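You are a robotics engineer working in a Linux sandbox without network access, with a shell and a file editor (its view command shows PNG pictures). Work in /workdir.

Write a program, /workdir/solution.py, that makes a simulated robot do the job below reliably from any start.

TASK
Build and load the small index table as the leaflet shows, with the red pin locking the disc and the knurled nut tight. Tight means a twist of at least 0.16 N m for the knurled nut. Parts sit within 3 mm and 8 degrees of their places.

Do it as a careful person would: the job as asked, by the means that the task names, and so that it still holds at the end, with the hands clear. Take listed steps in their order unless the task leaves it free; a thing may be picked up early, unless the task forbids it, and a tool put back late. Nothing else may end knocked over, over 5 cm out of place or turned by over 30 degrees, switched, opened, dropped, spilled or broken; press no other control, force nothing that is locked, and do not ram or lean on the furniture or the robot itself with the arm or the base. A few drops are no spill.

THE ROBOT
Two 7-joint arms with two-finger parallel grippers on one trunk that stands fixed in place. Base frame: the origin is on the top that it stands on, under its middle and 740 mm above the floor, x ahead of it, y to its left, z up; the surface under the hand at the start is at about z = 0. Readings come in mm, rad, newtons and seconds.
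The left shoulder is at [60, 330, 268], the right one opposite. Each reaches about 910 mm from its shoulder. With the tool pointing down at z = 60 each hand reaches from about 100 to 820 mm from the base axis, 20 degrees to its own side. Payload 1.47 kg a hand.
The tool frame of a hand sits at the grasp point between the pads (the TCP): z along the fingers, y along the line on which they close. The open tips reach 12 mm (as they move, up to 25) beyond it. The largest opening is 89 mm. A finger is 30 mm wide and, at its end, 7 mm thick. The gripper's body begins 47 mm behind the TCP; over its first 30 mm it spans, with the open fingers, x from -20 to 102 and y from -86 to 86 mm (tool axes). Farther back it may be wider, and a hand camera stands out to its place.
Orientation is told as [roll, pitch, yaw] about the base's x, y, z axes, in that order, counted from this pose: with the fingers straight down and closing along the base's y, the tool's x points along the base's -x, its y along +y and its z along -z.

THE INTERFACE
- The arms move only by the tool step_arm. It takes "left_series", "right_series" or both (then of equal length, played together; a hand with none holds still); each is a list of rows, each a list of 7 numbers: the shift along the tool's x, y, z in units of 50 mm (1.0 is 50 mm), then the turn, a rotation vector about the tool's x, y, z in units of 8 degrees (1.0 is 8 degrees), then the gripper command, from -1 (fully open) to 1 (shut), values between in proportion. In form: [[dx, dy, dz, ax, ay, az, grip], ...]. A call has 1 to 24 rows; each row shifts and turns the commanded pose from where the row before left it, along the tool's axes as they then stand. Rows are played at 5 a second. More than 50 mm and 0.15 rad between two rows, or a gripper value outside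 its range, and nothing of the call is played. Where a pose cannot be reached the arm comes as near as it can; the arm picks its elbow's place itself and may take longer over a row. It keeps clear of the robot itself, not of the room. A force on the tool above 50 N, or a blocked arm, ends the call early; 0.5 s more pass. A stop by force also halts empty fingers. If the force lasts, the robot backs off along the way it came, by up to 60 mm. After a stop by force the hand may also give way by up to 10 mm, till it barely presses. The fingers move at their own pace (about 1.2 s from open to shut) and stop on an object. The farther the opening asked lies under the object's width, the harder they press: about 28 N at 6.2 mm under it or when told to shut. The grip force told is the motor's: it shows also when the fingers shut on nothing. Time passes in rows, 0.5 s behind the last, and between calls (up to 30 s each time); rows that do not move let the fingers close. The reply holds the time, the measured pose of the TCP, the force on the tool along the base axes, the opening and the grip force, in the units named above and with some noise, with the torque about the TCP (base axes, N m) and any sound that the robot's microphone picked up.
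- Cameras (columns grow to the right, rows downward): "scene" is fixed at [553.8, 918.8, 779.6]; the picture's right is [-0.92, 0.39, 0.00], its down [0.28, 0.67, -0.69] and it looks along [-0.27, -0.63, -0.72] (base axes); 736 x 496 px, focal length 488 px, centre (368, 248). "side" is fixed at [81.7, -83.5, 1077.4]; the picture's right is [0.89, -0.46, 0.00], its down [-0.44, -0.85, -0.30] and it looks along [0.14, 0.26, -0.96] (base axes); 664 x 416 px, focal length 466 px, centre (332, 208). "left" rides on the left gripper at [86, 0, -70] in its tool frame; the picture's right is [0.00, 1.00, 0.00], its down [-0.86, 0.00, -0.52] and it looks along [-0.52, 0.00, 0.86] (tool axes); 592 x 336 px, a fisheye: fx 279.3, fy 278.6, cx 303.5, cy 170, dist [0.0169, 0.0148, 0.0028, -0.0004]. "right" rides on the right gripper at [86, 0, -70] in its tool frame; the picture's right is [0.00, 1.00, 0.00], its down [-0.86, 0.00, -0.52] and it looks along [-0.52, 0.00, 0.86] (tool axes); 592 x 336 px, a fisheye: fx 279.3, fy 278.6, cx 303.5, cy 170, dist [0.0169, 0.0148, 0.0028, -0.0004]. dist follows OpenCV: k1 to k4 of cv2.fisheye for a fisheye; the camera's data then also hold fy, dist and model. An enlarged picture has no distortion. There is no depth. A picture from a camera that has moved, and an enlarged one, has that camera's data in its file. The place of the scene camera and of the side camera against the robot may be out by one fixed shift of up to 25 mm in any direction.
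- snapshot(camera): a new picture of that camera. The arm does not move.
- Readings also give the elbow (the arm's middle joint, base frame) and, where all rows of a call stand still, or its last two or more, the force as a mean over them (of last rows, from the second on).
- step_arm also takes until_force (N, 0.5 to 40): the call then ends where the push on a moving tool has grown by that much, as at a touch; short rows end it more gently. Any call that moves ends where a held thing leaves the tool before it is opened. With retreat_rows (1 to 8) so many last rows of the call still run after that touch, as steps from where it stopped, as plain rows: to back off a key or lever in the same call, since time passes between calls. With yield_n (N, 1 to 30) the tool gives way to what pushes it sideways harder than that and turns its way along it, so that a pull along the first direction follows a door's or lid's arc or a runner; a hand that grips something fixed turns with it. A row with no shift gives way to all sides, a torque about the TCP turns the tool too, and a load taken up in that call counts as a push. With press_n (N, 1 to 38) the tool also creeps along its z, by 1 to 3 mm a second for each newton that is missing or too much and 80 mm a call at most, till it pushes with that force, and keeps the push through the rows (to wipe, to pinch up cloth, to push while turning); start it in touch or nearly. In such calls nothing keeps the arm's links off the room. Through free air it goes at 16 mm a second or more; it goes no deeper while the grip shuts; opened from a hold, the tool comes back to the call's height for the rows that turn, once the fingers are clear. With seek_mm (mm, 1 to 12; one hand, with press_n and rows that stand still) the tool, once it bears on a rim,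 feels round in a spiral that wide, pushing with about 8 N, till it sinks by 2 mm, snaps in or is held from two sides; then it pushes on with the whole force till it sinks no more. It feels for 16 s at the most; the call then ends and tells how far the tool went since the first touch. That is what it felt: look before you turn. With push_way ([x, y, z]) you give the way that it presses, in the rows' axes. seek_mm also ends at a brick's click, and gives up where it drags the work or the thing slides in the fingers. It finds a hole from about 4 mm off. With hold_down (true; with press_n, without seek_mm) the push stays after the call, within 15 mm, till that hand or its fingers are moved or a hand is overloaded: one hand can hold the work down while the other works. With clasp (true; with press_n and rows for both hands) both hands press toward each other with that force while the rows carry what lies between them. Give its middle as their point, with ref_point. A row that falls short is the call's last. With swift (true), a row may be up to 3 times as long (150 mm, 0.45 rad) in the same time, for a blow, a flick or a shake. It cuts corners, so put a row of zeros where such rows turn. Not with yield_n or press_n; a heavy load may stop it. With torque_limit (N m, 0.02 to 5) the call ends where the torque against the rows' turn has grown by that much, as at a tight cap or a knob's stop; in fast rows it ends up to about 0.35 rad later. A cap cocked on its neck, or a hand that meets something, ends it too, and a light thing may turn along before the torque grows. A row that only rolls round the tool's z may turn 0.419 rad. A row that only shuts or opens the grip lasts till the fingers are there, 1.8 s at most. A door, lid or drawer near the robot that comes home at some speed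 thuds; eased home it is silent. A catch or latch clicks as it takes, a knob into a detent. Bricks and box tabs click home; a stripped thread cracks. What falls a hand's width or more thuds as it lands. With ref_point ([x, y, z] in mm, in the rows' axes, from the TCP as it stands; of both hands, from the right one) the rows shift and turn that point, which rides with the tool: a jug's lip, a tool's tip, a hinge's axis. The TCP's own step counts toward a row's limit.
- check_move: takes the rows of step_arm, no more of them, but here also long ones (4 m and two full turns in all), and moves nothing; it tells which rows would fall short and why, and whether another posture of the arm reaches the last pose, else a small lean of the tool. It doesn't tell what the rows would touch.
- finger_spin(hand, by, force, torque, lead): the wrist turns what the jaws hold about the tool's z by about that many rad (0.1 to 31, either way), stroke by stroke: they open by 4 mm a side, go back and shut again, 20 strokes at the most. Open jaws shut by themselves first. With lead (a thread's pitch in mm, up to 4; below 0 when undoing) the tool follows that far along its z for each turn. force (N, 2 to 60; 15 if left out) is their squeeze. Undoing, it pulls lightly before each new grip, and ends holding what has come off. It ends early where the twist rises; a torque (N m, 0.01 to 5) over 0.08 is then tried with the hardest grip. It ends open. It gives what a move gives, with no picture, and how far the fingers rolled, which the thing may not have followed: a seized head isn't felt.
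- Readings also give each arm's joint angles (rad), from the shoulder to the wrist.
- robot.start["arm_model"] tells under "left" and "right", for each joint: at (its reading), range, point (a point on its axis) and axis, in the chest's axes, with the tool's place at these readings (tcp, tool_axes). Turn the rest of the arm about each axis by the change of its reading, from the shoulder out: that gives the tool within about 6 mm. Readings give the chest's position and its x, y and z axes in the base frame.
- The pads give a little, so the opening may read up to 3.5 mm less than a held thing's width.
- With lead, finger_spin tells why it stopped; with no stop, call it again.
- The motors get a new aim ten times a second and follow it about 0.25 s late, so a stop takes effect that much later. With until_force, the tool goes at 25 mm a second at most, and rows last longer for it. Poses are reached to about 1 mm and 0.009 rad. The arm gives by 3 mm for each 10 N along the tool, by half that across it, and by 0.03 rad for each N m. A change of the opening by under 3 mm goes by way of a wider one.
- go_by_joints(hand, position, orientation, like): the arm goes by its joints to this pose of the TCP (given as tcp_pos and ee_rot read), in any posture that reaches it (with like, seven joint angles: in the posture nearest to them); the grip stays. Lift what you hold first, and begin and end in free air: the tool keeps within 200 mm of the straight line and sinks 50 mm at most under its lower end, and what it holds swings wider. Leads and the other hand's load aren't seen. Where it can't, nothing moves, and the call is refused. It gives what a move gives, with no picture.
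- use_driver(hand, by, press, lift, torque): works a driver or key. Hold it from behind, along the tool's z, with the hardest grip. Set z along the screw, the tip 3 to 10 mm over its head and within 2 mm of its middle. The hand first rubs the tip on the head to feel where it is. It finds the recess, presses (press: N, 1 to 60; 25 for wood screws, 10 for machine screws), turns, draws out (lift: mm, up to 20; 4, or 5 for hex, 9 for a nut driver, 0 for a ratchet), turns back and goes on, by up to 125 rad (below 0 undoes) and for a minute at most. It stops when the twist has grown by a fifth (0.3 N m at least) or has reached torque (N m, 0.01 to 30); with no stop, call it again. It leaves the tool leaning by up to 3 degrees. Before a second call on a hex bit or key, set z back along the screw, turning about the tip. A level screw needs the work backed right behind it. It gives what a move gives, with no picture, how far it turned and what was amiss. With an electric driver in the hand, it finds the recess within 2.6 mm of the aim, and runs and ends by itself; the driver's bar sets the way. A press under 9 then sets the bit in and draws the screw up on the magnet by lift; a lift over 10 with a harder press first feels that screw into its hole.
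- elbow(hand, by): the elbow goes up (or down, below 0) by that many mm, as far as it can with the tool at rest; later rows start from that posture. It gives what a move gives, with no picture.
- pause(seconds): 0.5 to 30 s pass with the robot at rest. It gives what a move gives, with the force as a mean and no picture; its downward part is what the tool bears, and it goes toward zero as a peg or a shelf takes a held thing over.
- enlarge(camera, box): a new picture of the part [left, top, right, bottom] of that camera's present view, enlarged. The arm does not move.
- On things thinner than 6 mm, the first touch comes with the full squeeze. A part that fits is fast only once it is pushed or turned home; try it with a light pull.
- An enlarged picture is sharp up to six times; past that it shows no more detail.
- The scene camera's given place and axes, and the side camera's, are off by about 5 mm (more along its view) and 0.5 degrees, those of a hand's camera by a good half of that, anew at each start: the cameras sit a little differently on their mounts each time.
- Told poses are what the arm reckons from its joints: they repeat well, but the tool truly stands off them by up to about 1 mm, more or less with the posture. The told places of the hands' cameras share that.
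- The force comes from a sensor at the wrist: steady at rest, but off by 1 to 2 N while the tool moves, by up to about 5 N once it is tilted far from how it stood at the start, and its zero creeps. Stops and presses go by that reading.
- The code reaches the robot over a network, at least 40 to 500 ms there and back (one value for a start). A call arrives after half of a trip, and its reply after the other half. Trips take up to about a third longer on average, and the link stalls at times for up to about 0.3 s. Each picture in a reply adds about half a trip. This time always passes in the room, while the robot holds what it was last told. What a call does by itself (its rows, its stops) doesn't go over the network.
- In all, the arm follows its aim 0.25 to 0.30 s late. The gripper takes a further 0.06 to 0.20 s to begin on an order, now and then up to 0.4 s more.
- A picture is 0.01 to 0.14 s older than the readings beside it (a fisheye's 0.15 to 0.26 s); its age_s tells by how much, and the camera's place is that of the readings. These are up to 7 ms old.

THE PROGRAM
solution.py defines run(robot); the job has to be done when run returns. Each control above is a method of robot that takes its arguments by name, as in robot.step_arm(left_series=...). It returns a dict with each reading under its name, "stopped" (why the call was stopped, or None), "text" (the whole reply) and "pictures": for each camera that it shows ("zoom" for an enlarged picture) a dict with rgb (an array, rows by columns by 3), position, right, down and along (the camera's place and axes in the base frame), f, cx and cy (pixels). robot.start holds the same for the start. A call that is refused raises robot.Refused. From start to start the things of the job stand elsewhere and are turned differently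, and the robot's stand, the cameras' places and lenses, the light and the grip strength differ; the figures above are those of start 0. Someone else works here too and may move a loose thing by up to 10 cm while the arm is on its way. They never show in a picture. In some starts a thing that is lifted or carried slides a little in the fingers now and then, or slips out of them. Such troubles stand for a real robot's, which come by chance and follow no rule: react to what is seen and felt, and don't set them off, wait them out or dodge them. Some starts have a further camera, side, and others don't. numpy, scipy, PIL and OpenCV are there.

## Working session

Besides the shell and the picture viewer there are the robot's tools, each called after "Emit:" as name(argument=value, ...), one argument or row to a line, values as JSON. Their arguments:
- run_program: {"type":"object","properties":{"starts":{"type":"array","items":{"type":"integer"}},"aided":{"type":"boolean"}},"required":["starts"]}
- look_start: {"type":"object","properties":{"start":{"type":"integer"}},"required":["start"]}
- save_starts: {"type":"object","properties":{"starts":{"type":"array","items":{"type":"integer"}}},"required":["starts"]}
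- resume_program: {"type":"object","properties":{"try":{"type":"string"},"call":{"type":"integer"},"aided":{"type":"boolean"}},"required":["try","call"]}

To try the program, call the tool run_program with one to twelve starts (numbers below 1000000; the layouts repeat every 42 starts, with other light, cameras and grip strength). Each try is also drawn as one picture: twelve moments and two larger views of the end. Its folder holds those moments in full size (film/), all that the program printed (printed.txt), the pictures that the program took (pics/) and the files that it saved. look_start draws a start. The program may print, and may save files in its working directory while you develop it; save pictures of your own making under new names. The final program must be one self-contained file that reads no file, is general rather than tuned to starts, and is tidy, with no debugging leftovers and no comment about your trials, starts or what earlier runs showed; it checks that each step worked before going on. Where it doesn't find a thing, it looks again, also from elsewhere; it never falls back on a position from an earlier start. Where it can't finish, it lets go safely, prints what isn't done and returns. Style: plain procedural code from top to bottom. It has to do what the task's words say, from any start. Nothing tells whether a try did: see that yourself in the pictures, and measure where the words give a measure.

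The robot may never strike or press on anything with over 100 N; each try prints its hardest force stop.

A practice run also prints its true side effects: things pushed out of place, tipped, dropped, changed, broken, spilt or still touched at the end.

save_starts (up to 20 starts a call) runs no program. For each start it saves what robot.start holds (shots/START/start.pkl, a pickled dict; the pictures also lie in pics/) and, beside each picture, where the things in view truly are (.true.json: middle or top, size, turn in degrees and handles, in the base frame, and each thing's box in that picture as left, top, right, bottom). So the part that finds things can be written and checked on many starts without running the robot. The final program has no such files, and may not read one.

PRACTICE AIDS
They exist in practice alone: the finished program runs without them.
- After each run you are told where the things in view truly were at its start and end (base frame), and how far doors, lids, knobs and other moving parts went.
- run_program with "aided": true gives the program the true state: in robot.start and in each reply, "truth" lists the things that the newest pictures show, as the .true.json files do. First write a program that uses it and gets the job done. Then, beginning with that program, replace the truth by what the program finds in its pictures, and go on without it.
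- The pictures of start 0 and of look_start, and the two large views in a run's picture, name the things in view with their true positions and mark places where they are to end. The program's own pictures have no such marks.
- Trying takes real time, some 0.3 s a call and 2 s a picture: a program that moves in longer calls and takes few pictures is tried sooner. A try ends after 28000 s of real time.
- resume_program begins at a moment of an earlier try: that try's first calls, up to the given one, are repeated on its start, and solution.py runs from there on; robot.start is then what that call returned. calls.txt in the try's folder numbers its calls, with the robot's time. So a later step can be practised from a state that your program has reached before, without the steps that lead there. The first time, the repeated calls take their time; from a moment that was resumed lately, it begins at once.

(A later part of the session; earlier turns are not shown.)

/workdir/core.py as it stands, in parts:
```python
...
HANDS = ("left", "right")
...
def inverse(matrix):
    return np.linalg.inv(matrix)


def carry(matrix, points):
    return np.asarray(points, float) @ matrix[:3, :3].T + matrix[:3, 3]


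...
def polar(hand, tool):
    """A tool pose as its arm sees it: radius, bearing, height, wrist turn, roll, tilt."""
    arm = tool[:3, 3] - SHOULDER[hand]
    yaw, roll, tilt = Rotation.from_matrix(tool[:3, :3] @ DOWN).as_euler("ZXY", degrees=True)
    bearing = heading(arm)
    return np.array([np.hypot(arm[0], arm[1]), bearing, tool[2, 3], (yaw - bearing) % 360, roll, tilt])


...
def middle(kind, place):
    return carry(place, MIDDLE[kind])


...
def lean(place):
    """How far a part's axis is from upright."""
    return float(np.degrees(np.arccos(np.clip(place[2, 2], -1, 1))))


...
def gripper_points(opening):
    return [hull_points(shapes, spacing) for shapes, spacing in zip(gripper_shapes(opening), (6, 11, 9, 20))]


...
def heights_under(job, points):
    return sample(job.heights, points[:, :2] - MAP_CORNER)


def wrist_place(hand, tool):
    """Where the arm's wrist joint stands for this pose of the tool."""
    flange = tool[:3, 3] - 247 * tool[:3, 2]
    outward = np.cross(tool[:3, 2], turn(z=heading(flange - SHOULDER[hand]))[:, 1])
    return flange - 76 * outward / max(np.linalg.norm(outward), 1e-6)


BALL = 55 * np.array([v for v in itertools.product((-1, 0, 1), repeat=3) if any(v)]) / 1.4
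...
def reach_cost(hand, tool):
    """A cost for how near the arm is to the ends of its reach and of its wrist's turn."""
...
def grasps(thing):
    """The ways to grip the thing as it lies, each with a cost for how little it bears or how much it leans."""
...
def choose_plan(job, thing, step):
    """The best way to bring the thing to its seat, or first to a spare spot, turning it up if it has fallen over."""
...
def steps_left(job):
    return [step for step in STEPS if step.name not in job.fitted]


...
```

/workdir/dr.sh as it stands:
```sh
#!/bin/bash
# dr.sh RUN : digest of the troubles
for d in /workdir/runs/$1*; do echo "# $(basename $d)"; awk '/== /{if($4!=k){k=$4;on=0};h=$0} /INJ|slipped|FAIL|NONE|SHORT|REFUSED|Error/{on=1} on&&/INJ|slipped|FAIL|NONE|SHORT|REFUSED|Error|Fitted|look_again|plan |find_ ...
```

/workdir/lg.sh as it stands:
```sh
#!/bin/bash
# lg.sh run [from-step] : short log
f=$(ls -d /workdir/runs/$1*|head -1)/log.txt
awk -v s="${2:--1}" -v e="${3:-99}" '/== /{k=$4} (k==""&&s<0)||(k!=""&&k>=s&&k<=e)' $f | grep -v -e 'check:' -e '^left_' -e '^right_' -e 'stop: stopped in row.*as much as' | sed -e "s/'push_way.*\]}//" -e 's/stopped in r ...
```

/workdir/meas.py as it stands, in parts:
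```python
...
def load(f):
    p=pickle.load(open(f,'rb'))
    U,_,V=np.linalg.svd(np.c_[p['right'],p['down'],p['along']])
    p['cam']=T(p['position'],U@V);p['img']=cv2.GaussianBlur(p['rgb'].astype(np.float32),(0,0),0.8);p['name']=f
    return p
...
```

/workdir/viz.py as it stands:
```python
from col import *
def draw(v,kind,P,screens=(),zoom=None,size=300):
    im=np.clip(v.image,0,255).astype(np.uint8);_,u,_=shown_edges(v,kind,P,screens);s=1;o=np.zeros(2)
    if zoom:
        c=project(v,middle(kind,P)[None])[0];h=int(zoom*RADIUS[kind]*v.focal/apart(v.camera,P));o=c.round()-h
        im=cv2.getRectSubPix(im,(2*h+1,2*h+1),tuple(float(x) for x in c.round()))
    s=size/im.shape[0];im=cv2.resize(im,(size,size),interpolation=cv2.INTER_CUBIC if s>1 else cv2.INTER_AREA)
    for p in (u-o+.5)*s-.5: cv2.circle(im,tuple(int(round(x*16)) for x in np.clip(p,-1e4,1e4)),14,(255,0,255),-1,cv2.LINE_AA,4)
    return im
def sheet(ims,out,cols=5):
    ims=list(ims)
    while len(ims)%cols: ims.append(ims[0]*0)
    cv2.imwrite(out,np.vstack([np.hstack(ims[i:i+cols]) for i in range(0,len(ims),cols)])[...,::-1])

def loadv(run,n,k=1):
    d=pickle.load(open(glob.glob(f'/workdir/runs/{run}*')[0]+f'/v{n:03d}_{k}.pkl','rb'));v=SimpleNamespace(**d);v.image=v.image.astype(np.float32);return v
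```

Emit:
run_program(
  starts=[0,1,2,3,4,5],
)

```text
start 0: the program ran to its end; ended at 1739 s after 854 calls; force stops 0; side effects: none; picture: runs/018_start0/film.png
truly, at the start (base frame, mm): index table base middle [305.0, 205.0, 66.0], turned -90.0 degrees; thrust bearing middle [182.0, 396.0, 7.0], turned -13.0 degrees; spindle spacer middle [193.0, 538.0, 8.0], turned 15.0 degrees; lock block middle [432.0, 362.0, 10.0], turned 153.0 degrees; lock bush middle [170.0, 251.0, 11.0], turned -140.0 degrees; index disc middle [402.0, 498.0, 11.0], turned 99.0 degrees; hub cover middle [356.0, 669.0, 5.0], turned -11.0 degrees; nest block middle [85.0, 99.0, 7.0], turned 67.0 degrees; test piece middle [122.0, -22.0, 11.0], turned 121.0 degrees; nest block middle [313.0, -6.0, 7.0], turned 152.0 degrees; test piece middle [395.0, -22.0, 11.0], turned 70.0 degrees; nest block middle [474.0, 203.0, 7.0], turned 131.0 degrees; test piece middle [394.0, -150.0, 11.0], turned -62.0 degrees; nest block middle [117.0, 179.0, 7.0], turned 9.0 degrees; test piece middle [230.0, -55.0, 11.0], turned 59.0 degrees; sensor arm middle [479.0, 105.0, 13.0], turned 116.0 degrees
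truly, at the end (base frame, mm): index table base middle [305.0, 205.0, 66.0], turned -90.0 degrees; thrust bearing middle [305.0, 225.0, 22.0], turned -76.0 degrees; spindle spacer middle [305.0, 225.0, 37.0], turned 112.0 degrees; lock block middle [256.0, 176.0, 25.0], turned 90.0 degrees; lock bush middle [256.0, 175.0, 32.0], turned 53.0 degrees; index disc middle [305.0, 225.0, 56.0], turned -90.0 degrees; hub cover middle [305.0, 225.0, 72.0], turned -102.0 degrees; nest block middle [248.0, 224.0, 59.0], turned -90.0 degrees; test piece middle [304.0, 281.0, 71.0], turned -1.0 degrees; nest block middle [306.0, 169.0, 59.0], turned -180.0 degrees; test piece middle [306.0, 168.0, 71.0], turned 0.0 degrees; nest block middle [361.0, 225.0, 60.0], turned -90.0 degrees; test piece middle [248.0, 224.0, 71.0], turned 90.0 degrees; nest block middle [304.0, 281.0, 60.0], turned 179.0 degrees; test piece middle [360.0, 226.0, 71.0], turned 90.0 degrees; sensor arm middle [305.0, 141.0, 117.0], turned -90.0 degrees
done 18 tries 40 real 2500

start 1: the program ran to its end; ended at 2301 s after 1002 calls; force stops 0; side effects: none; picture: runs/018_start1/film.png
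truly, at the start (base frame, mm): index table base middle [219.0, 79.0, 66.0], turned -92.0 degrees; thrust bearing middle [174.0, 395.0, 7.0], turned -28.0 degrees; spindle spacer middle [66.0, 475.0, 8.0], turned 103.0 degrees; lock block middle [320.0, 582.0, 10.0], turned -141.0 degrees; lock bush middle [247.0, 613.0, 11.0], turned 129.0 degrees; index disc middle [385.0, 366.0, 11.0], turned -86.0 degrees; hub cover middle [427.0, 526.0, 5.0], turned 152.0 degrees; nest block middle [281.0, -103.0, 7.0], turned 149.0 degrees; test piece middle [355.0, 245.0, 11.0], turned 89.0 degrees; nest block middle [467.0, -101.0, 7.0], turned -169.0 degrees; test piece middle [375.0, -75.0, 11.0], turned -31.0 degrees; nest block middle [379.0, 109.0, 7.0], turned -32.0 degrees; test piece middle [394.0, -177.0, 11.0], turned 101.0 degrees; nest block middle [447.0, 33.0, 7.0], turned 88.0 degrees; test piece middle [352.0, 19.0, 11.0], turned 149.0 degrees; sensor arm middle [549.0, -124.0, 13.0], turned -42.0 degrees
truly, at the end (base frame, mm): index table base middle [219.0, 79.0, 66.0], turned -92.0 degrees; thrust bearing middle [219.0, 100.0, 22.0], turned -60.0 degrees; spindle spacer middle [219.0, 99.0, 37.0], turned 50.0 degrees; lock block middle [168.0, 52.0, 25.0], turned 88.0 degrees; lock bush middle [168.0, 52.0, 32.0], turned 142.0 degrees; index disc middle [219.0, 99.0, 56.0], turned 177.0 degrees; hub cover middle [219.0, 99.0, 72.0], turned -136.0 degrees; nest block middle [217.0, 44.0, 59.0], turned 177.0 degrees; test piece middle [275.0, 98.0, 71.0], turned 87.0 degrees; nest block middle [163.0, 102.0, 59.0], turned -93.0 degrees; test piece middle [217.0, 44.0, 71.0], turned 178.0 degrees; nest block middle [275.0, 97.0, 60.0], turned 87.0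 degrees; test piece middle [222.0, 156.0, 71.0], turned 177.0 degrees; nest block middle [222.0, 155.0, 60.0], turned -2.0 degrees; test piece middle [162.0, 103.0, 71.0], turned -93.0 degrees; sensor arm middle [217.0, 15.0, 117.0], turned -92.0 degrees
done 18 tries 67 real 3022

start 2: the program ran to its end; ended at 1906 s after 699 calls; force stops 0; side effects: none; picture: runs/018_start2/film.png
truly, at the start (base frame, mm): index table base middle [305.0, -45.0, 66.0], turned -90.0 degrees; thrust bearing middle [469.0, -4.0, 7.0], turned -85.0 degrees; spindle spacer middle [43.0, 120.0, 8.0], turned -128.0 degrees; lock block middle [199.0, 306.0, 10.0], turned -175.0 degrees; lock bush middle [364.0, 398.0, 11.0], turned -39.0 degrees; index disc middle [368.0, 238.0, 11.0], turned -2.0 degrees; hub cover middle [145.0, 418.0, 5.0], turned 135.0 degrees; nest block middle [460.0, -239.0, 7.0], turned 2.0 degrees; test piece middle [148.0, -75.0, 11.0], turned 170.0 degrees; nest block middle [159.0, 14.0, 7.0], turned -102.0 degrees; test piece middle [477.0, -439.0, 11.0], turned -144.0 degrees; nest block middle [219.0, -312.0, 7.0], turned 100.0 degrees; test piece middle [299.0, -341.0, 11.0], turned -15.0 degrees; nest block middle [554.0, -399.0, 7.0], turned -85.0 degrees; test piece middle [338.0, -419.0, 11.0], turned -149.0 degrees; sensor arm middle [369.0, -289.0, 13.0], turned 91.0 degrees
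truly, at the end (base frame, mm): index table base middle [305.0, -45.0, 66.0], turned -90.0 degrees; thrust bearing middle [305.0, -25.0, 22.0], turned -85.0 degrees; spindle spacer middle [305.0, -25.0, 37.0], turned 142.0 degrees; lock block middle [256.0, -75.0, 25.0], turned 0.0 degrees; lock bush middle [256.0, -76.0, 32.0], turned -22.0 degrees; index disc middle [305.0, -25.0, 56.0], turned -87.0 degrees; hub cover middle [305.0, -25.0, 72.0], turned 44.0 degrees; nest block middle [361.0, -22.0, 59.0], turned -87.0 degrees; test piece middle [342.0, -109.0, 26.0], turned 115.0 degrees; nest block middle [307.0, -81.0, 59.0], turned 3.0 degrees; test piece middle [302.0, 30.0, 71.0], turned -177.0 degrees; nest block middle [302.0, 30.0, 60.0], turned -177.0 degrees; test piece middle [307.0, -80.0, 71.0], turned -178.0 degrees; nest block middle [249.0, -28.0, 60.0], turned -87.0 degrees; test piece middle [361.0, -22.0, 71.0], turned -88.0 degrees; sensor arm middle [369.0, -289.0, 13.0], turned 91.0 degrees
done 15 tries 43 real 2958

start 3: the program ran to its end; ended at 1161 s after 602 calls; force stops 0; side effects: none; picture: runs/018_start3/film.png
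truly, at the start (base frame, mm): index table base middle [209.0, -34.0, 66.0], turned 72.0 degrees; thrust bearing middle [356.0, -55.0, 7.0], turned 169.0 degrees; spindle spacer middle [430.0, -119.0, 8.0], turned -5.0 degrees; lock block middle [396.0, 361.0, 10.0], turned -165.0 degrees; lock bush middle [347.0, 104.0, 11.0], turned -73.0 degrees; index disc middle [386.0, 226.0, 11.0], turned -92.0 degrees; hub cover middle [214.0, 393.0, 5.0], turned -20.0 degrees; nest block middle [172.0, -298.0, 7.0], turned 63.0 degrees; test piece middle [422.0, 51.0, 11.0], turned -108.0 degrees; nest block middle [539.0, -310.0, 7.0], turned -25.0 degrees; test piece middle [243.0, -243.0, 11.0], turned 0.0 degrees; nest block middle [314.0, -207.0, 7.0], turned -156.0 degrees; test piece middle [376.0, -128.0, 11.0], turned -52.0 degrees; nest block middle [314.0, -299.0, 7.0], turned -131.0 degrees; test piece middle [521.0, -418.0, 11.0], turned 152.0 degrees; sensor arm middle [396.0, -246.0, 13.0], turned -89.0 degrees
truly, at the end (base frame, mm): index table base middle [209.0, -34.0, 66.0], turned 72.0 degrees; thrust bearing middle [204.0, -52.0, 22.0], turned 67.0 degrees; spindle spacer middle [430.0, -119.0, 8.0], turned -5.0 degrees; lock block middle [266.0, -21.0, 25.0], turned 72.0 degrees; lock bush middle [298.0, 39.0, 26.0], turned -97.0 degrees; index disc middle [386.0, 226.0, 11.0], turned -92.0 degrees; hub cover middle [214.0, 393.0, 5.0], turned -20.0 degrees; nest block middle [172.0, -298.0, 7.0], turned 63.0 degrees; test piece middle [422.0, 51.0, 11.0], turned -108.0 degrees; nest block middle [539.0, -310.0, 7.0], turned -25.0 degrees; test piece middle [243.0, -243.0, 11.0], turned 0.0 degrees; nest block middle [314.0, -207.0, 7.0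], turned -156.0 degrees; test piece middle [376.0, -128.0, 11.0], turned -52.0 degrees; nest block middle [314.0, -299.0, 7.0], turned -131.0 degrees; test piece middle [521.0, -418.0, 11.0], turned 152.0 degrees; sensor arm middle [396.0, -246.0, 13.0], turned -89.0 degrees
done 2 tries 29 real 1897

start 4: the program ran to its end; ended at 645 s after 309 calls; force stops 0; side effects: none; picture: runs/018_start4/film.png
truly, at the start (base frame, mm): index table base middle [234.0, 103.0, 66.0], turned 23.0 degrees; thrust bearing middle [65.0, 449.0, 7.0], turned -36.0 degrees; spindle spacer middle [488.0, 499.0, 8.0], turned 11.0 degrees; lock block middle [154.0, 395.0, 10.0], turned 3.0 degrees; lock bush middle [276.0, 405.0, 11.0], turned -104.0 degrees; index disc middle [390.0, 351.0, 11.0], turned 179.0 degrees; hub cover middle [253.0, 291.0, 5.0], turned -120.0 degrees; nest block middle [60.0, -120.0, 7.0], turned 107.0 degrees; test piece middle [381.0, -56.0, 11.0], turned -112.0 degrees; nest block middle [286.0, -83.0, 7.0], turned -8.0 degrees; test piece middle [554.0, -129.0, 11.0], turned 125.0 degrees; nest block middle [436.0, -15.0, 7.0], turned -2.0 degrees; test piece middle [428.0, 227.0, 11.0], turned -15.0 degrees; nest block middle [358.0, -128.0, 7.0], turned -17.0 degrees; test piece middle [451.0, -105.0, 11.0], turned -136.0 degrees; sensor arm middle [428.0, 55.0, 13.0], turned -26.0 degrees
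truly, at the end (base frame, mm): index table base middle [234.0, 103.0, 66.0], turned 23.0 degrees; thrust bearing middle [215.0, 94.0, 22.0], turned 106.0 degrees; spindle spacer middle [215.0, 94.0, 37.0], turned -179.0 degrees; lock block middle [281.0, 69.0, 25.0], turned -67.0 degrees; lock bush middle [280.0, 69.0, 32.0], turned 116.0 degrees; index disc middle [215.0, 95.0, 56.0], turned -67.0 degrees; hub cover middle [253.0, 291.0, 5.0], turned -120.0 degrees; nest block middle [60.0, -120.0, 7.0], turned 107.0 degrees; test piece middle [381.0, -56.0, 11.0], turned -112.0 degrees; nest block middle [286.0, -83.0, 7.0], turned -8.0 degrees; test piece middle [554.0, -129.0, 11.0], turned 125.0 degrees; nest block middle [436.0, -15.0, 7.0], turned -2.0 degrees; test piece middle [428.0, 227.0, 11.0], turned -15.0 degrees; nest block middle [358.0, -128.0, 7.0], turned -17.0 degrees; test piece middle [451.0, -105.0, 11.0], turned -136.0 degrees; sensor arm middle [428.0, 55.0, 13.0], turned -26.0 degrees
done 5 tries 8 real 1036

start 5: the program ran to its end; ended at 1886 s after 784 calls; force stops 0; side effects: none; picture: runs/018_start5/film.png
truly, at the start (base frame, mm): index table base middle [263.0, 457.0, 66.0], turned -95.0 degrees; thrust bearing middle [393.0, 559.0, 7.0], turned 65.0 degrees; spindle spacer middle [494.0, 870.0, 8.0], turned -36.0 degrees; lock block middle [385.0, 853.0, 10.0], turned -133.0 degrees; lock bush middle [126.0, 891.0, 11.0], turned 163.0 degrees; index disc middle [342.0, 700.0, 11.0], turned -80.0 degrees; hub cover middle [178.0, 826.0, 5.0], turned 163.0 degrees; nest block middle [84.0, 130.0, 7.0], turned 101.0 degrees; test piece middle [202.0, 106.0, 11.0], turned -32.0 degrees; nest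 block middle [346.0, 299.0, 7.0], turned 179.0 degrees; test piece middle [115.0, 527.0, 11.0], turned 162.0 degrees; nest block middle [194.0, 242.0, 7.0], turned 20.0 degrees; test piece middle [115.0, 205.0, 11.0], turned -44.0 degrees; nest block middle [29.0, 437.0, 7.0], turned -179.0 degrees; test piece middle [328.0, 120.0, 11.0], turned 179.0 degrees; sensor arm middle [423.0, 415.0, 13.0], turned -85.0 degrees
truly, at the end (base frame, mm): index table base middle [263.0, 457.0, 66.0], turned -95.0 degrees; thrust bearing middle [265.0, 477.0, 22.0], turned 60.0 degrees; spindle spacer middle [265.0, 477.0, 37.0], turned 64.0 degrees; lock block middle [211.0, 432.0, 25.0], turned -5.0 degrees; lock bush middle [212.0, 432.0, 32.0], turned -87.0 degrees; index disc middle [265.0, 477.0, 56.0], turned 175.0 degrees; hub cover middle [265.0, 477.0, 72.0], turned 67.0 degrees; nest block middle [209.0, 481.0, 60.0], turned 85.0 degrees; test piece middle [269.0, 533.0, 71.0], turned -5.0 degrees; nest block middle [260.0, 421.0, 59.0], turned 176.0 degrees; test piece middle [290.0, 367.0, 24.0], turned 161.0 degrees; nest block middle [321.0, 472.0, 59.0], turned 85.0 degrees; test piece middle [260.0, 420.0, 71.0], turned -4.0 degrees; nest block middle [269.0, 533.0, 60.0], turned 175.0 degrees; test piece middle [321.0, 472.0, 71.0], turned -95.0 degrees; sensor arm middle [423.0, 415.0, 13.0], turned -85.0 degrees
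done 15 tries 52 real 2957
```

```bash
cd /workdir && for s in 0 1 2 3 4 5; do echo "$s: $(grep '== ' runs/018_start$s/log.txt | awk '{print $4}' | uniq -c | awk '$1>1{printf "%s×%s ",$2,$1}')"; done; N=30 ./dr.sh 018_start3; N=16 ./dr.sh 018_start4
```

```text
0: 0×2 1×2 2×6 3×4 4×3 5×4 8×2 11×3 16×4 17×2 
1: 3×5 5×9 6×4 7×15 8×4 12×17 17×2 
2: 2×2 7×3 8×3 9×2 12×2 14×2 15×20 
3: 0×5 1×4 2×20 
4: 3×2 5×2 
5: 2×4 5×2 6×2 7×3 8×6 12×2 13×5 15×20 
# 018_start3
73 FAIL take
77 look_again v003 block 0.90 [413.2 431.9 9.8] lean 0
79 plan block [413 432 10] left w=26 0 0 price=0.0
82 find_closely v004 0.98
91 DROP block [278 25 146]
97 look_again v006 block 0.99 [341.6 1.9 12.8] lean 77
99 plan block [342 2 13] lean 77 left relay w=26 -32 44 price=5.1 to lean 1
102 find_closely v007 block 0.96 [340.6 3.8 12.1] lean 91
102 FAIL take
104 plan block [341 4 12] lean 91 left relay w=26 -22 68 price=6.7 to lean 1
107 find_closely v008 block 0.96 [340.6 4.2 11.9] lean 91
122 plan block [219 160 10] left w=26 0 0 price=1.3
125 find_closely v010 0.98
145 is_seated v014 1.00
145 Fitted: lock block
159 DROP bearing [227 -32 143]
165 look_again v017 bearing 1.00 [223.4 -32.2 21.5] lean 5
167 plan bearing [223 -32 21] lean 0 left w=42 0 0 price=3.6
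170 find_closely v018 bearing 1.00 [225.8 -31.9 27.1] lean 11
170 FAIL take
172 plan bearing [226 -32 27] lean 11 left relay w=42 0 -10 price=3.1 to lean 0
175 find_closely v019 bearing 1.00 [226 -31.8 27.2] lean 11
188 plan bearing [370 -36 7] left w=42 0 0 price=2.6
191 find_closely v021 1.00
211 is_seated v025 0.98
211 Fitted: thrust bearing
225 DROP bush [338 91 80]
231 look_again v028 bush 1.00 [335.4 90.4 3.6] lean 0
233 plan bush [335 90 11] left w=21 0 0 price=1.6
236 find_closely v029 1.00
# 018_start4
162 DROP spacer [487 498 50]
168 look_again v019 spacer 1.00 [486.7 500.6 -1.5] lean 2
170 plan spacer [487 501 8] left w=28 0 0 price=0.4
173 find_closely v020 1.00
191 is_seated v022 1.00
191 Fitted: spindle spacer
232 DROP pin [268 53 140]
269 look_again v043 pin 0.72 [267.1 67.3 70.8] lean 34
290 look_again v053 pin 0.61 [276.7 55.2 77 ] lean 136
291 look_again v054 pin 0.52 [291.3 50.6 24.8] lean 129
292 look_again v055 pin 0.91 [282.9 78.9 77.5] lean 7
293 look_again v056 pin 0.00 [280.2 36.3 18.2] lean 37
295 look_again v058 pin 0.47 [290.2 48.9 20.6] lean 38
296 look_again v059 pin 0.62 [271.3 52.4 70.9] lean 54
297 look_again v060 pin 0.00 [282.1 39.2 18.6] lean 34
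298 look_again v061 pin 0.78 [291.1 71.6 74.2] lean 30
```

```bash
cd /workdir && W=200 ./lg.sh 018_start3 2 | sed -n 14,48p; ls runs/018_start4/v04[0-4].jpg; cat > ov2.py <<'EOF'
import sys,cv2,numpy as np,glob
# ov2.py cols size run:n run:n ...
c=int(sys.argv[1]);s=int(sys.argv[2]);I=[]
for a in sys.argv[3:]:
    if ':' in a: r,a=a.split(':');d=glob.glob('/workdir/runs/'+r+'*')[0]
    I.append(cv2.resize(cv2.imread(f'{d}/v{int(a):03d}.jpg'),(s,s),interpolation=cv2.INTER_AREA))
while len(I)%c:I.append(I[0]*0)
cv2.imwrite('/workdir/pics/ov.png',np.vstack([np.hstack(I[i:i+c]) for i in range(0,len(I),c)]))
EOF
python3 ov2.py 4 390 018_start4:28 29 43 55 018_start3:30 31 32 33
```

```text
[236 425s] find_closely v029 bush 1.00 [1.85 0.77 0.03] [-0. 0. -0.]
[238 430s] sink to 0 left -0.0 xy [-0.2 -0.41] F [0. 0.2 0.2]
[240 431s] grip [-1.05 -0.26 -0.24] [0. -0. 0.06] w 19.2
[243 436s] stop: : the held thing left the tool [-0.1 0.2 0.] w 0.0 
[243 436s] MOVE SHORT left [386. -53. 108. 111. 0. 0.] [386. -53. 107. 111. -0. 0.] [0.16 -0.12 0.77 2.52 0.12 0.7 -1.3] : the held thing left the tool
[243 436s] PRINT The bush slipped out of the fingers.
[245 439s] FAIL insert
[245 439s] == 2 lock bush
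[248 443s] wide v030 ['[305.7 39.6 22.] lean 2', '[305.6 44.8 14.] lean 28']
[249 443s] look_again v031 bush 1.00 [306. 39.8 19.1] lean 4
[249 443s] doubt 0.00
[251 443s] plan bush [306. 40. 19.] lean 0 left relay=False w=21 pick [380. -50. 199. 0.] c=0.0 drop [406. -60. 117. 0.] c=0.0 price=1.6 held=[0. 40.7]
[254 448s] find_closely v032 bush 0.98 [304.4 39.7 25.7] lean 9
[254 448s] FAIL take
[254 448s] == 2 lock bush
[256 448s] plan bush [304. 40. 26.] lean 9 left relay=True w=21 pick [380. -50. 199. 0.] c=0.0 drop [479. -49. 79. 8.] c=0.0 price=1.9 held=[-2.8 29.9] to [370. -35. 11.1] lean 1
[259 452s] find_closely v033 bush 1.00 [304.1 40.3 21.2] lean 7
[259 452s] FAIL take
[259 452s] == 2 lock bush
[261 452s] plan bush [304. 40. 21.] lean 0 left relay=False w=21 pick [379. -50. 200. 0.] c=0.0 drop [406. -60. 117. 0.] c=0.0 price=1.6 held=[0. 40.7]
[264 454s] find_closely v034 bush 1.00 [303.6 40. 18.5] lean 6
[266 462s] sink to 0 left 0.2 xy [-0.12 -0.7] F [-0.1 0.1 0.1]
[268 464s] held v035 0.99 [0.15 -0.12 -7.97] [0.01 -1.41 -0.01] w 19.2
[268 464s] grip [1.63 -0.25 -6.1] [0.01 -1.41 -0.29] w 19.2
[272 470s] held v036 0.95 [0. 0.03 0.] [0. -0. 0.] w 19.2
[272 470s] measure_seat v036 block 0.99 [0.47 0.16 0.06] [-0. 0. -0.17]
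[274 474s] sink to 21.5 left 20.9 xy [-0.1 0.32] F [0. 0.1 -0.2]
[275 478s] sink to -2 left 12.7 xy [-0. -0.48] F [0. 0.3 0.5]
[276 478s] held v037 0.95 [0. -0.01 -0.01] [0. -0. 0.] w 19.2
[277 484s] step_arm it sank and bears again, or is held from two sides | since the first touch: [2.8, 1.9, -7.5] [269.0, -17.8, 60.2]
[278 485s] sink to -2 left 5.1 xy [3.1 1.22] F [-0.1 0.2 0.4]
[279 485s] held v038 0.98 [0.01 -0.02 -0.] [0. -0. 0.] w 19.2
[280 491s] step_arm it sank and bears again, or is held from two sides | since the first touch: [-1.1, 1.9, 0.2] [268.0, -15.9, 60.3]
[281 492s] sink to -2 left 5.2 xy [2.21 3.] F [0. 0.1 0.5]
[282 492s] held v039 0.99 [0.01 0.04 -0.01] [0. -0. -0.] w 19.2
runs/018_start4/v040.jpg
runs/018_start4/v041.jpg
runs/018_start4/v042.jpg
runs/018_start4/v043.jpg
runs/018_start4/v044.jpg
```

View /workdir/pics/ov.png

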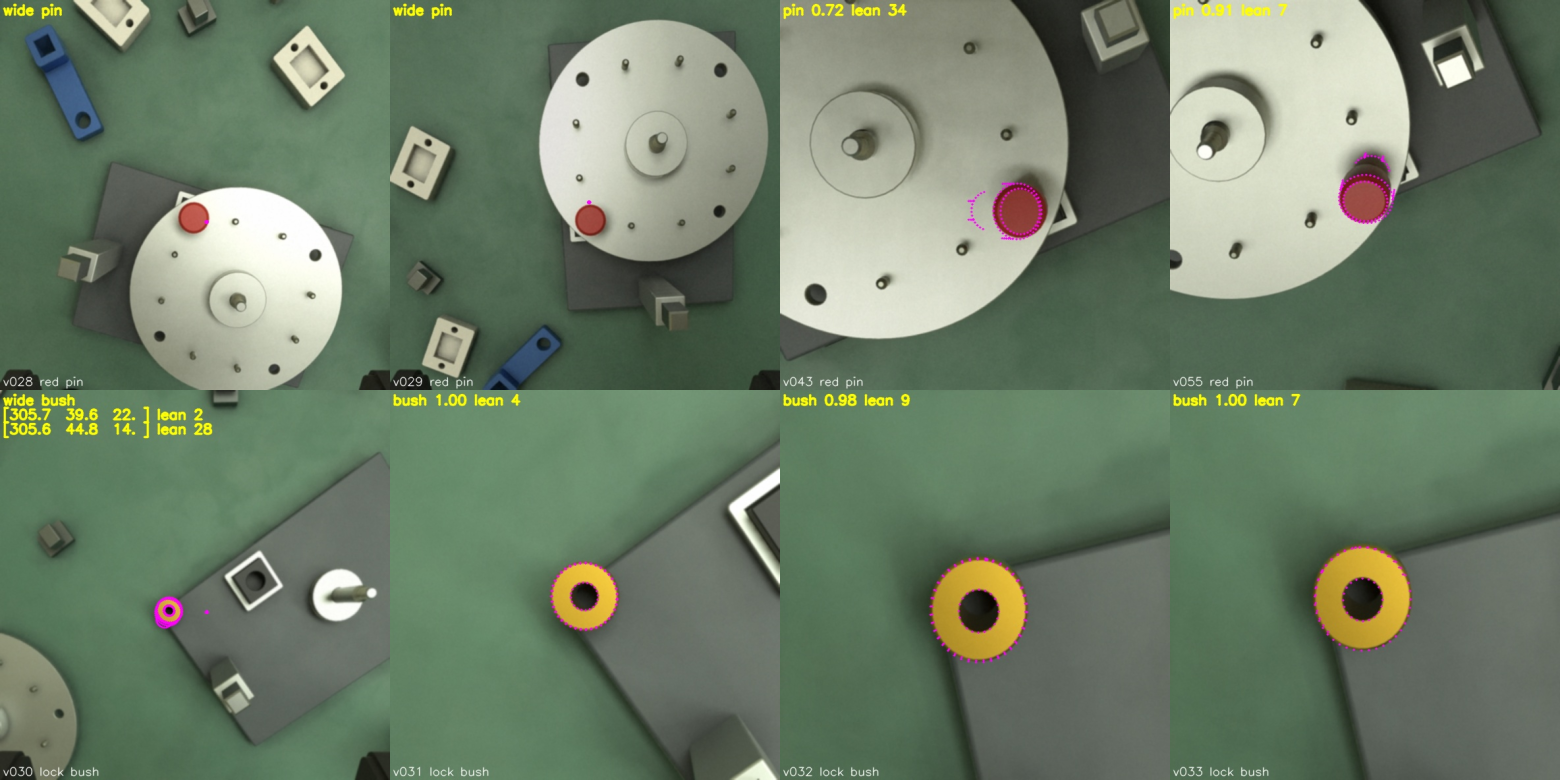

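```bash
cd /workdir && sed -i 's/| head -${N:-40}/| awk -v a=${A:-0} '"'"'$1>=a'"'"' | head -${N:-40}/' dr.sh && A=290 N=10 ./dr.sh 018_start3; A=560 N=14 ./dr.sh 018_start2; A=620 N=16 ./dr.sh 018_start5; grep -n -e '== 7' -e '== 12' -e '== 5' runs/018_start1/log.txt | awk '{print $1,$4}' | uniq -f1
```

```text
# 018_start3
329 plan bush [303 41 19] lean 0 left w=21 0 0 price=1.6
332 find_closely v051 bush 1.00 [299.7 41.1 16.8] lean 6
332 FAIL take
334 plan bush [300 41 17] lean 0 left w=21 0 0 price=1.6
337 find_closely v052 bush 1.00 [300.4 41.1 19.1] lean 6
393 plan bush [301 41 19] lean 0 left w=21 0 0 price=1.6
396 find_closely v066 bush 1.00 [299.3 39.2 17.6] lean 5
396 FAIL take
398 plan bush [299 39 18] lean 0 left w=21 0 0 price=1.6
401 find_closely v067 bush 1.00 [299.6 39.5 17 ] lean 5
# 018_start2
576 is_seated v079 0.99
576 Fitted: test piece 3
576 plan piece [321 -106 23] lean 177 NONE
580 look_again v081 piece 0.99 [401.1 -194.9 8.8] lean 2
582 plan piece [401 -195 11] right w=12 0 0 price=0.0
585 find_closely v082 0.99
592 MOVE SHORT right [336 65 109 115 0 0] [359 34 122 190 0 1] [0.1 -0.24 0.5 2.6 0.16 0.75 -0.3 ] stopped in row 8 (right hand): the held thing left the tool; the commanded pose is now the measured one
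598 look_again v084 piece 1.00 [341.5 -109.2 24.6] lean 2
599 plan piece [341 -109 25] lean 0 NONE
603 look_again v086 piece 1.00 [341.8 -109.1 27.9] lean 2
604 plan piece [342 -109 28] lean 0 NONE
608 look_again v088 piece 1.00 [342.1 -109.4 23.1] lean 1
609 plan piece [342 -109 23] lean 0 NONE
613 look_again v090 piece 1.00 [341.7 -109 27.9] lean 1
# 018_start5
627 is_seated v072 0.97
627 FAIL is_seated
629 plan piece [320 473 74] lean 0 left w=12 0 0 price=0.0
632 find_closely v073 piece 0.97 [320.8 472.7 69.7] lean 6
632 FAIL take
634 plan piece [321 473 70] lean 0 left w=12 0 0 price=0.0
637 find_closely v074 piece 0.95 [321.2 472.8 73.7] lean 2
637 FAIL take
639 plan piece [321 473 74] lean 0 left w=12 0 0 price=0.0
642 find_closely v075 piece 0.97 [321.2 473.1 74.4] lean 4
653 is_seated v077 0.89
653 FAIL is_seated
655 plan piece [322 473 77] lean 0 left w=12 0 0 price=0.0
658 find_closely v078 piece 0.89 [321.5 472.4 78.2] lean 5
678 is_seated v083 0.94
678 Fitted: test piece 2
104:[247 5
220:[442 7
375:[711 12
```

```bash
cd /workdir && A=442 N=26 ./dr.sh 018_start1;  A=711 N=14 ./dr.sh 018_start1; A=700 N=12 ./dr.sh 018_start5
```

```text
# 018_start1
442 is_seated v055 1.00
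442 Fitted: hub cover
473 DROP nut [291 129 118]
479 look_again v059 nut 1.00 [291.1 131.3 59.8] lean 4
481 plan nut [291 131 60] lean 0 left w=34 0 0 price=0.0
484 find_closely v060 nut 0.94 [288.6 129.3 60.4] lean 17
484 FAIL take
486 plan nut [289 129 60] lean 17 left relay w=34 0 16 price=2.0 to lean 1
489 find_closely v061 nut 0.96 [288.9 130.4 59.1] lean 16
489 FAIL take
491 plan nut [289 130 59] lean 16 left relay w=34 -12 4 price=2.1 to lean 0
494 find_closely v062 nut 0.94 [291.8 130.2 61.8] lean 1
494 FAIL take
496 plan nut [292 130 62] lean 0 left w=34 0 0 price=0.0
499 find_closely v063 nut 0.95 [290.3 127.4 60 ] lean 14
499 FAIL take
501 plan nut [290 127 60] lean 14 left relay w=34 -12 2 price=1.3 to lean 0
504 find_closely v064 nut 0.95 [291.4 129.9 60.8] lean 4
504 FAIL take
506 plan nut [291 130 61] lean 0 left w=34 0 0 price=0.0
509 find_closely v065 nut 0.95 [290.5 127.2 60.1] lean 16
509 FAIL take
511 plan nut [290 127 60] lean 16 left relay w=34 0 16 price=1.6 to lean 0
514 find_closely v066 nut 0.95 [291.5 129.7 60 ] lean 4
514 FAIL take
516 plan nut [291 130 60] lean 0 left w=34 0 0 price=0.0
# 018_start1
725 DROP piece [268 -19 171]
731 look_again v096 piece 1.00 [267.6 -19.3 18.2] lean 179
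734 plan piece [268 -19 18] lean 179 right relay w=19.4 -12 76 price=5.6 to lean 91
737 find_closely v097 piece 1.00 [268.3 -18.9 13.4] lean 178
737 FAIL take
739 plan piece [268 -19 13] lean 178 right relay w=25.4 58 -32 price=8.5 to lean 89
742 find_closely v098 piece 1.00 [267.9 -19.8 11.8] lean 176
742 FAIL take
744 plan piece [268 -20 12] lean 176 right relay w=19.4 -32 54 price=8.8 to lean 91
746 find_closely v099 piece 0.93 [266.4 -17 12.7] lean 173
746 FAIL take
748 plan piece [266 -17 13] lean 173 right relay w=25.4 58 -34 price=11.4 to lean 92
751 find_closely v100 piece 0.96 [267.2 -19.5 15.7] lean 173
751 FAIL take
# 018_start5
703 is_seated v088 0.98
703 Fitted: test piece 3
703 plan piece [289 368 22] lean 105 NONE
707 look_again v090 piece 0.99 [289.3 366.1 22.9] lean 90
707 plan piece [289 366 23] lean 90 NONE
711 look_again v092 piece 1.00 [288.9 365.9 23.4] lean 91
711 plan piece [289 366 23] lean 91 NONE
715 look_again v094 piece 0.98 [289.3 366 23.2] lean 91
715 plan piece [289 366 23] lean 91 NONE
719 look_again v096 piece 0.95 [289.2 366.1 22.7] lean 91
719 plan piece [289 366 23] lean 91 NONE
723 look_again v098 piece 0.97 [289.6 366 23.3] lean 91
```

```bash
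cd /workdir && python3 ov2.py 4 390 018_start2:83 84 018_start5:89 90 018_start5:72 77 018_start1:60 62
```

```text
(no output)
```

View /workdir/pics/ov.png

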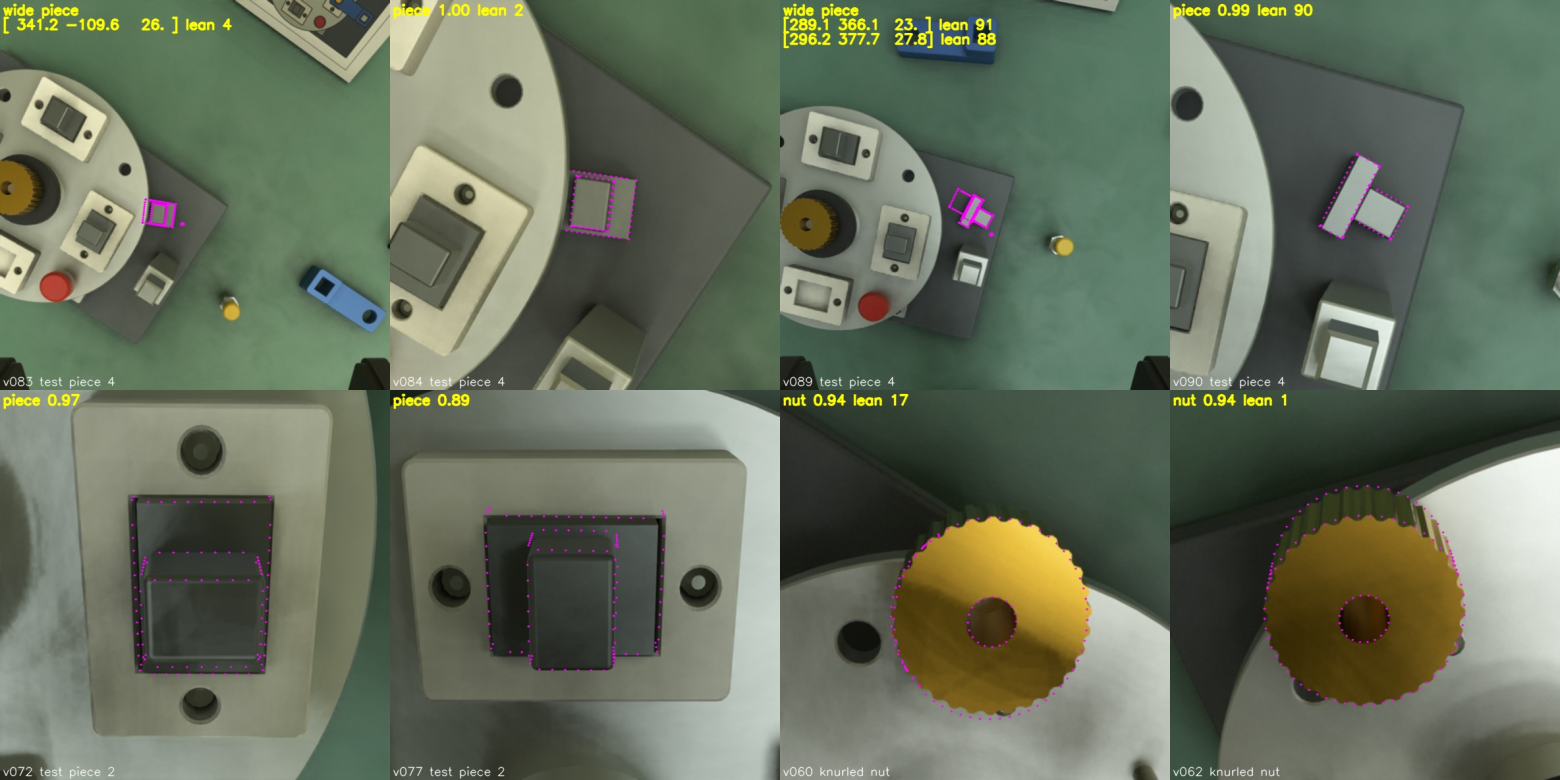

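```bash
cd /workdir && ls runs/018*/noplan* | awk -F/ '{print $2"/"$3}' | tr '\n' ' ' | cut -c1-600; cat > t9.py <<'EOF'
from viz import *
import core,sys,time
np.set_printoptions(precision=1,suppress=True,linewidth=200)
core.reachable=lambda *a,**k:True
def why(job,hand,tool,opening):
    groups=[carry(tool,p) for p in gripper_points(opening)]+[wrist_place(hand,tool)+BALL]
    return [round(float((heights_under(job,p)[:,0]-(p[:,2]-r+.6)).max()),1) for p,r in zip(groups,(0,.5,1,1,1))]
for f in sys.argv[1:]:
    job,t0,_=pickle.load(open('runs/'+f+'.pkl','rb'));t=[x for x in job.things if x.kind==t0.kind and np.allclose(x.place,t0.place)][0]
    t.views=[];job.letdowns=[]
    st=steps_left(job)[0];T=time.time();p=choose_plan(job,t,st)
    print(f,t.kind,carry(inverse(job.fitted['base'].place),middle(t.kind,t.place)),'lean',round(lean(t.place)),'NONE' if p is None else f'{p.hand} w{p.width} tilt {polar(p.hand,p.pick.tool)[5]:.0f}>{polar(p.hand,p.drop.tool)[5]:.0f} lean {lean(p.target):.0f} ${p.price:.1f}',round(time.time()-T))
    if p is None:
        R=[]
        for g in grasps(t):
            for h in HANDS:
                if reach_cost(h,g.tool)<99: y=why(job,h,g.tool,g.width+5+g.play);R.append((max(y),y,h,g.width,polar(h,g.tool).round()))
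        R.sort(key=lambda r:r[0]);print(len(R),*R[:3],sep='\n  ')
EOF
python3 t9.py 018_start2/noplan576 018_start2/noplan599 018_start5/noplan707
```

```text
018_start1/noplan270.pkl 018_start1/noplan278.pkl 018_start1/noplan282.pkl 018_start2/noplan484.pkl 018_start2/noplan507.pkl 018_start2/noplan529.pkl 018_start2/noplan576.pkl 018_start2/noplan599.pkl 018_start2/noplan604.pkl 018_start2/noplan609.pkl 018_start2/noplan614.pkl 018_start2/noplan619.pkl 018_start2/noplan624.pkl 018_start2/noplan629.pkl 018_start2/noplan634.pkl 018_start2/noplan639.pkl 018_start2/noplan644.pkl 018_start2/noplan655.pkl 018_start2/noplan660.pkl 018_start2/noplan665.pkl 018_start2/noplan670.pkl 018_start2/noplan675.pkl 018_start2/noplan680.pkl 018_start2/noplan685.pkl 
018_start2/noplan576 piece [61.4 14.8 23.4] lean 177 NONE 2
1334
  (33.3, [33.3, -11.0, -35.4, -149.9, -195.1], 'left', 25.4, array([522., -57.,  52.,  54.,   0.,  22.]))
  (33.3, [33.3, -11.0, -35.4, -149.9, -250.3], 'right', 25.4, array([361.,  38.,  52., 319.,   0.,  22.]))
  (33.3, [33.3, -11.0, -71.8, -149.9, -195.1], 'left', 25.4, array([522., -57.,  52., 234.,   0., -22.]))
018_start2/noplan599 piece [64.2 35.  24.6] lean 0 NONE 1
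213
  (23.7, [23.7, 14.2, -132.0, -67.0, -116.6], 'left', 16, array([516., -57.,  53., 173.,   0.,  32.]))
  (23.7, [23.7, 14.2, -132.0, -67.0, -180.0], 'right', 16, array([359.,  39.,  53.,  77.,   0.,  32.]))
  (27.2, [26.7, 27.2, -94.9, -46.4, -118.5], 'left', 16, array([512., -57.,  52., 173.,   0.,  45.]))
018_start5/noplan707 piece [87.4 35.6 22.9] lean 90 NONE 1
357
  (34.3, [34.3, 31.6, -84.3, -66.6, -132.6], 'left', 25.4, array([244.,  14.,  47.,  58.,   0.,  45.]))
  (38.3, [38.3, 35.6, -80.3, -62.6, -128.6], 'left', 25.4, array([244.,  14.,  43.,  58.,   0.,  45.]))
  (40.4, [37.3, 40.4, -73.9, -42.2, -131.5], 'left', 25.4, array([246.,  15.,  45.,  57.,   0.,  58.]))
```

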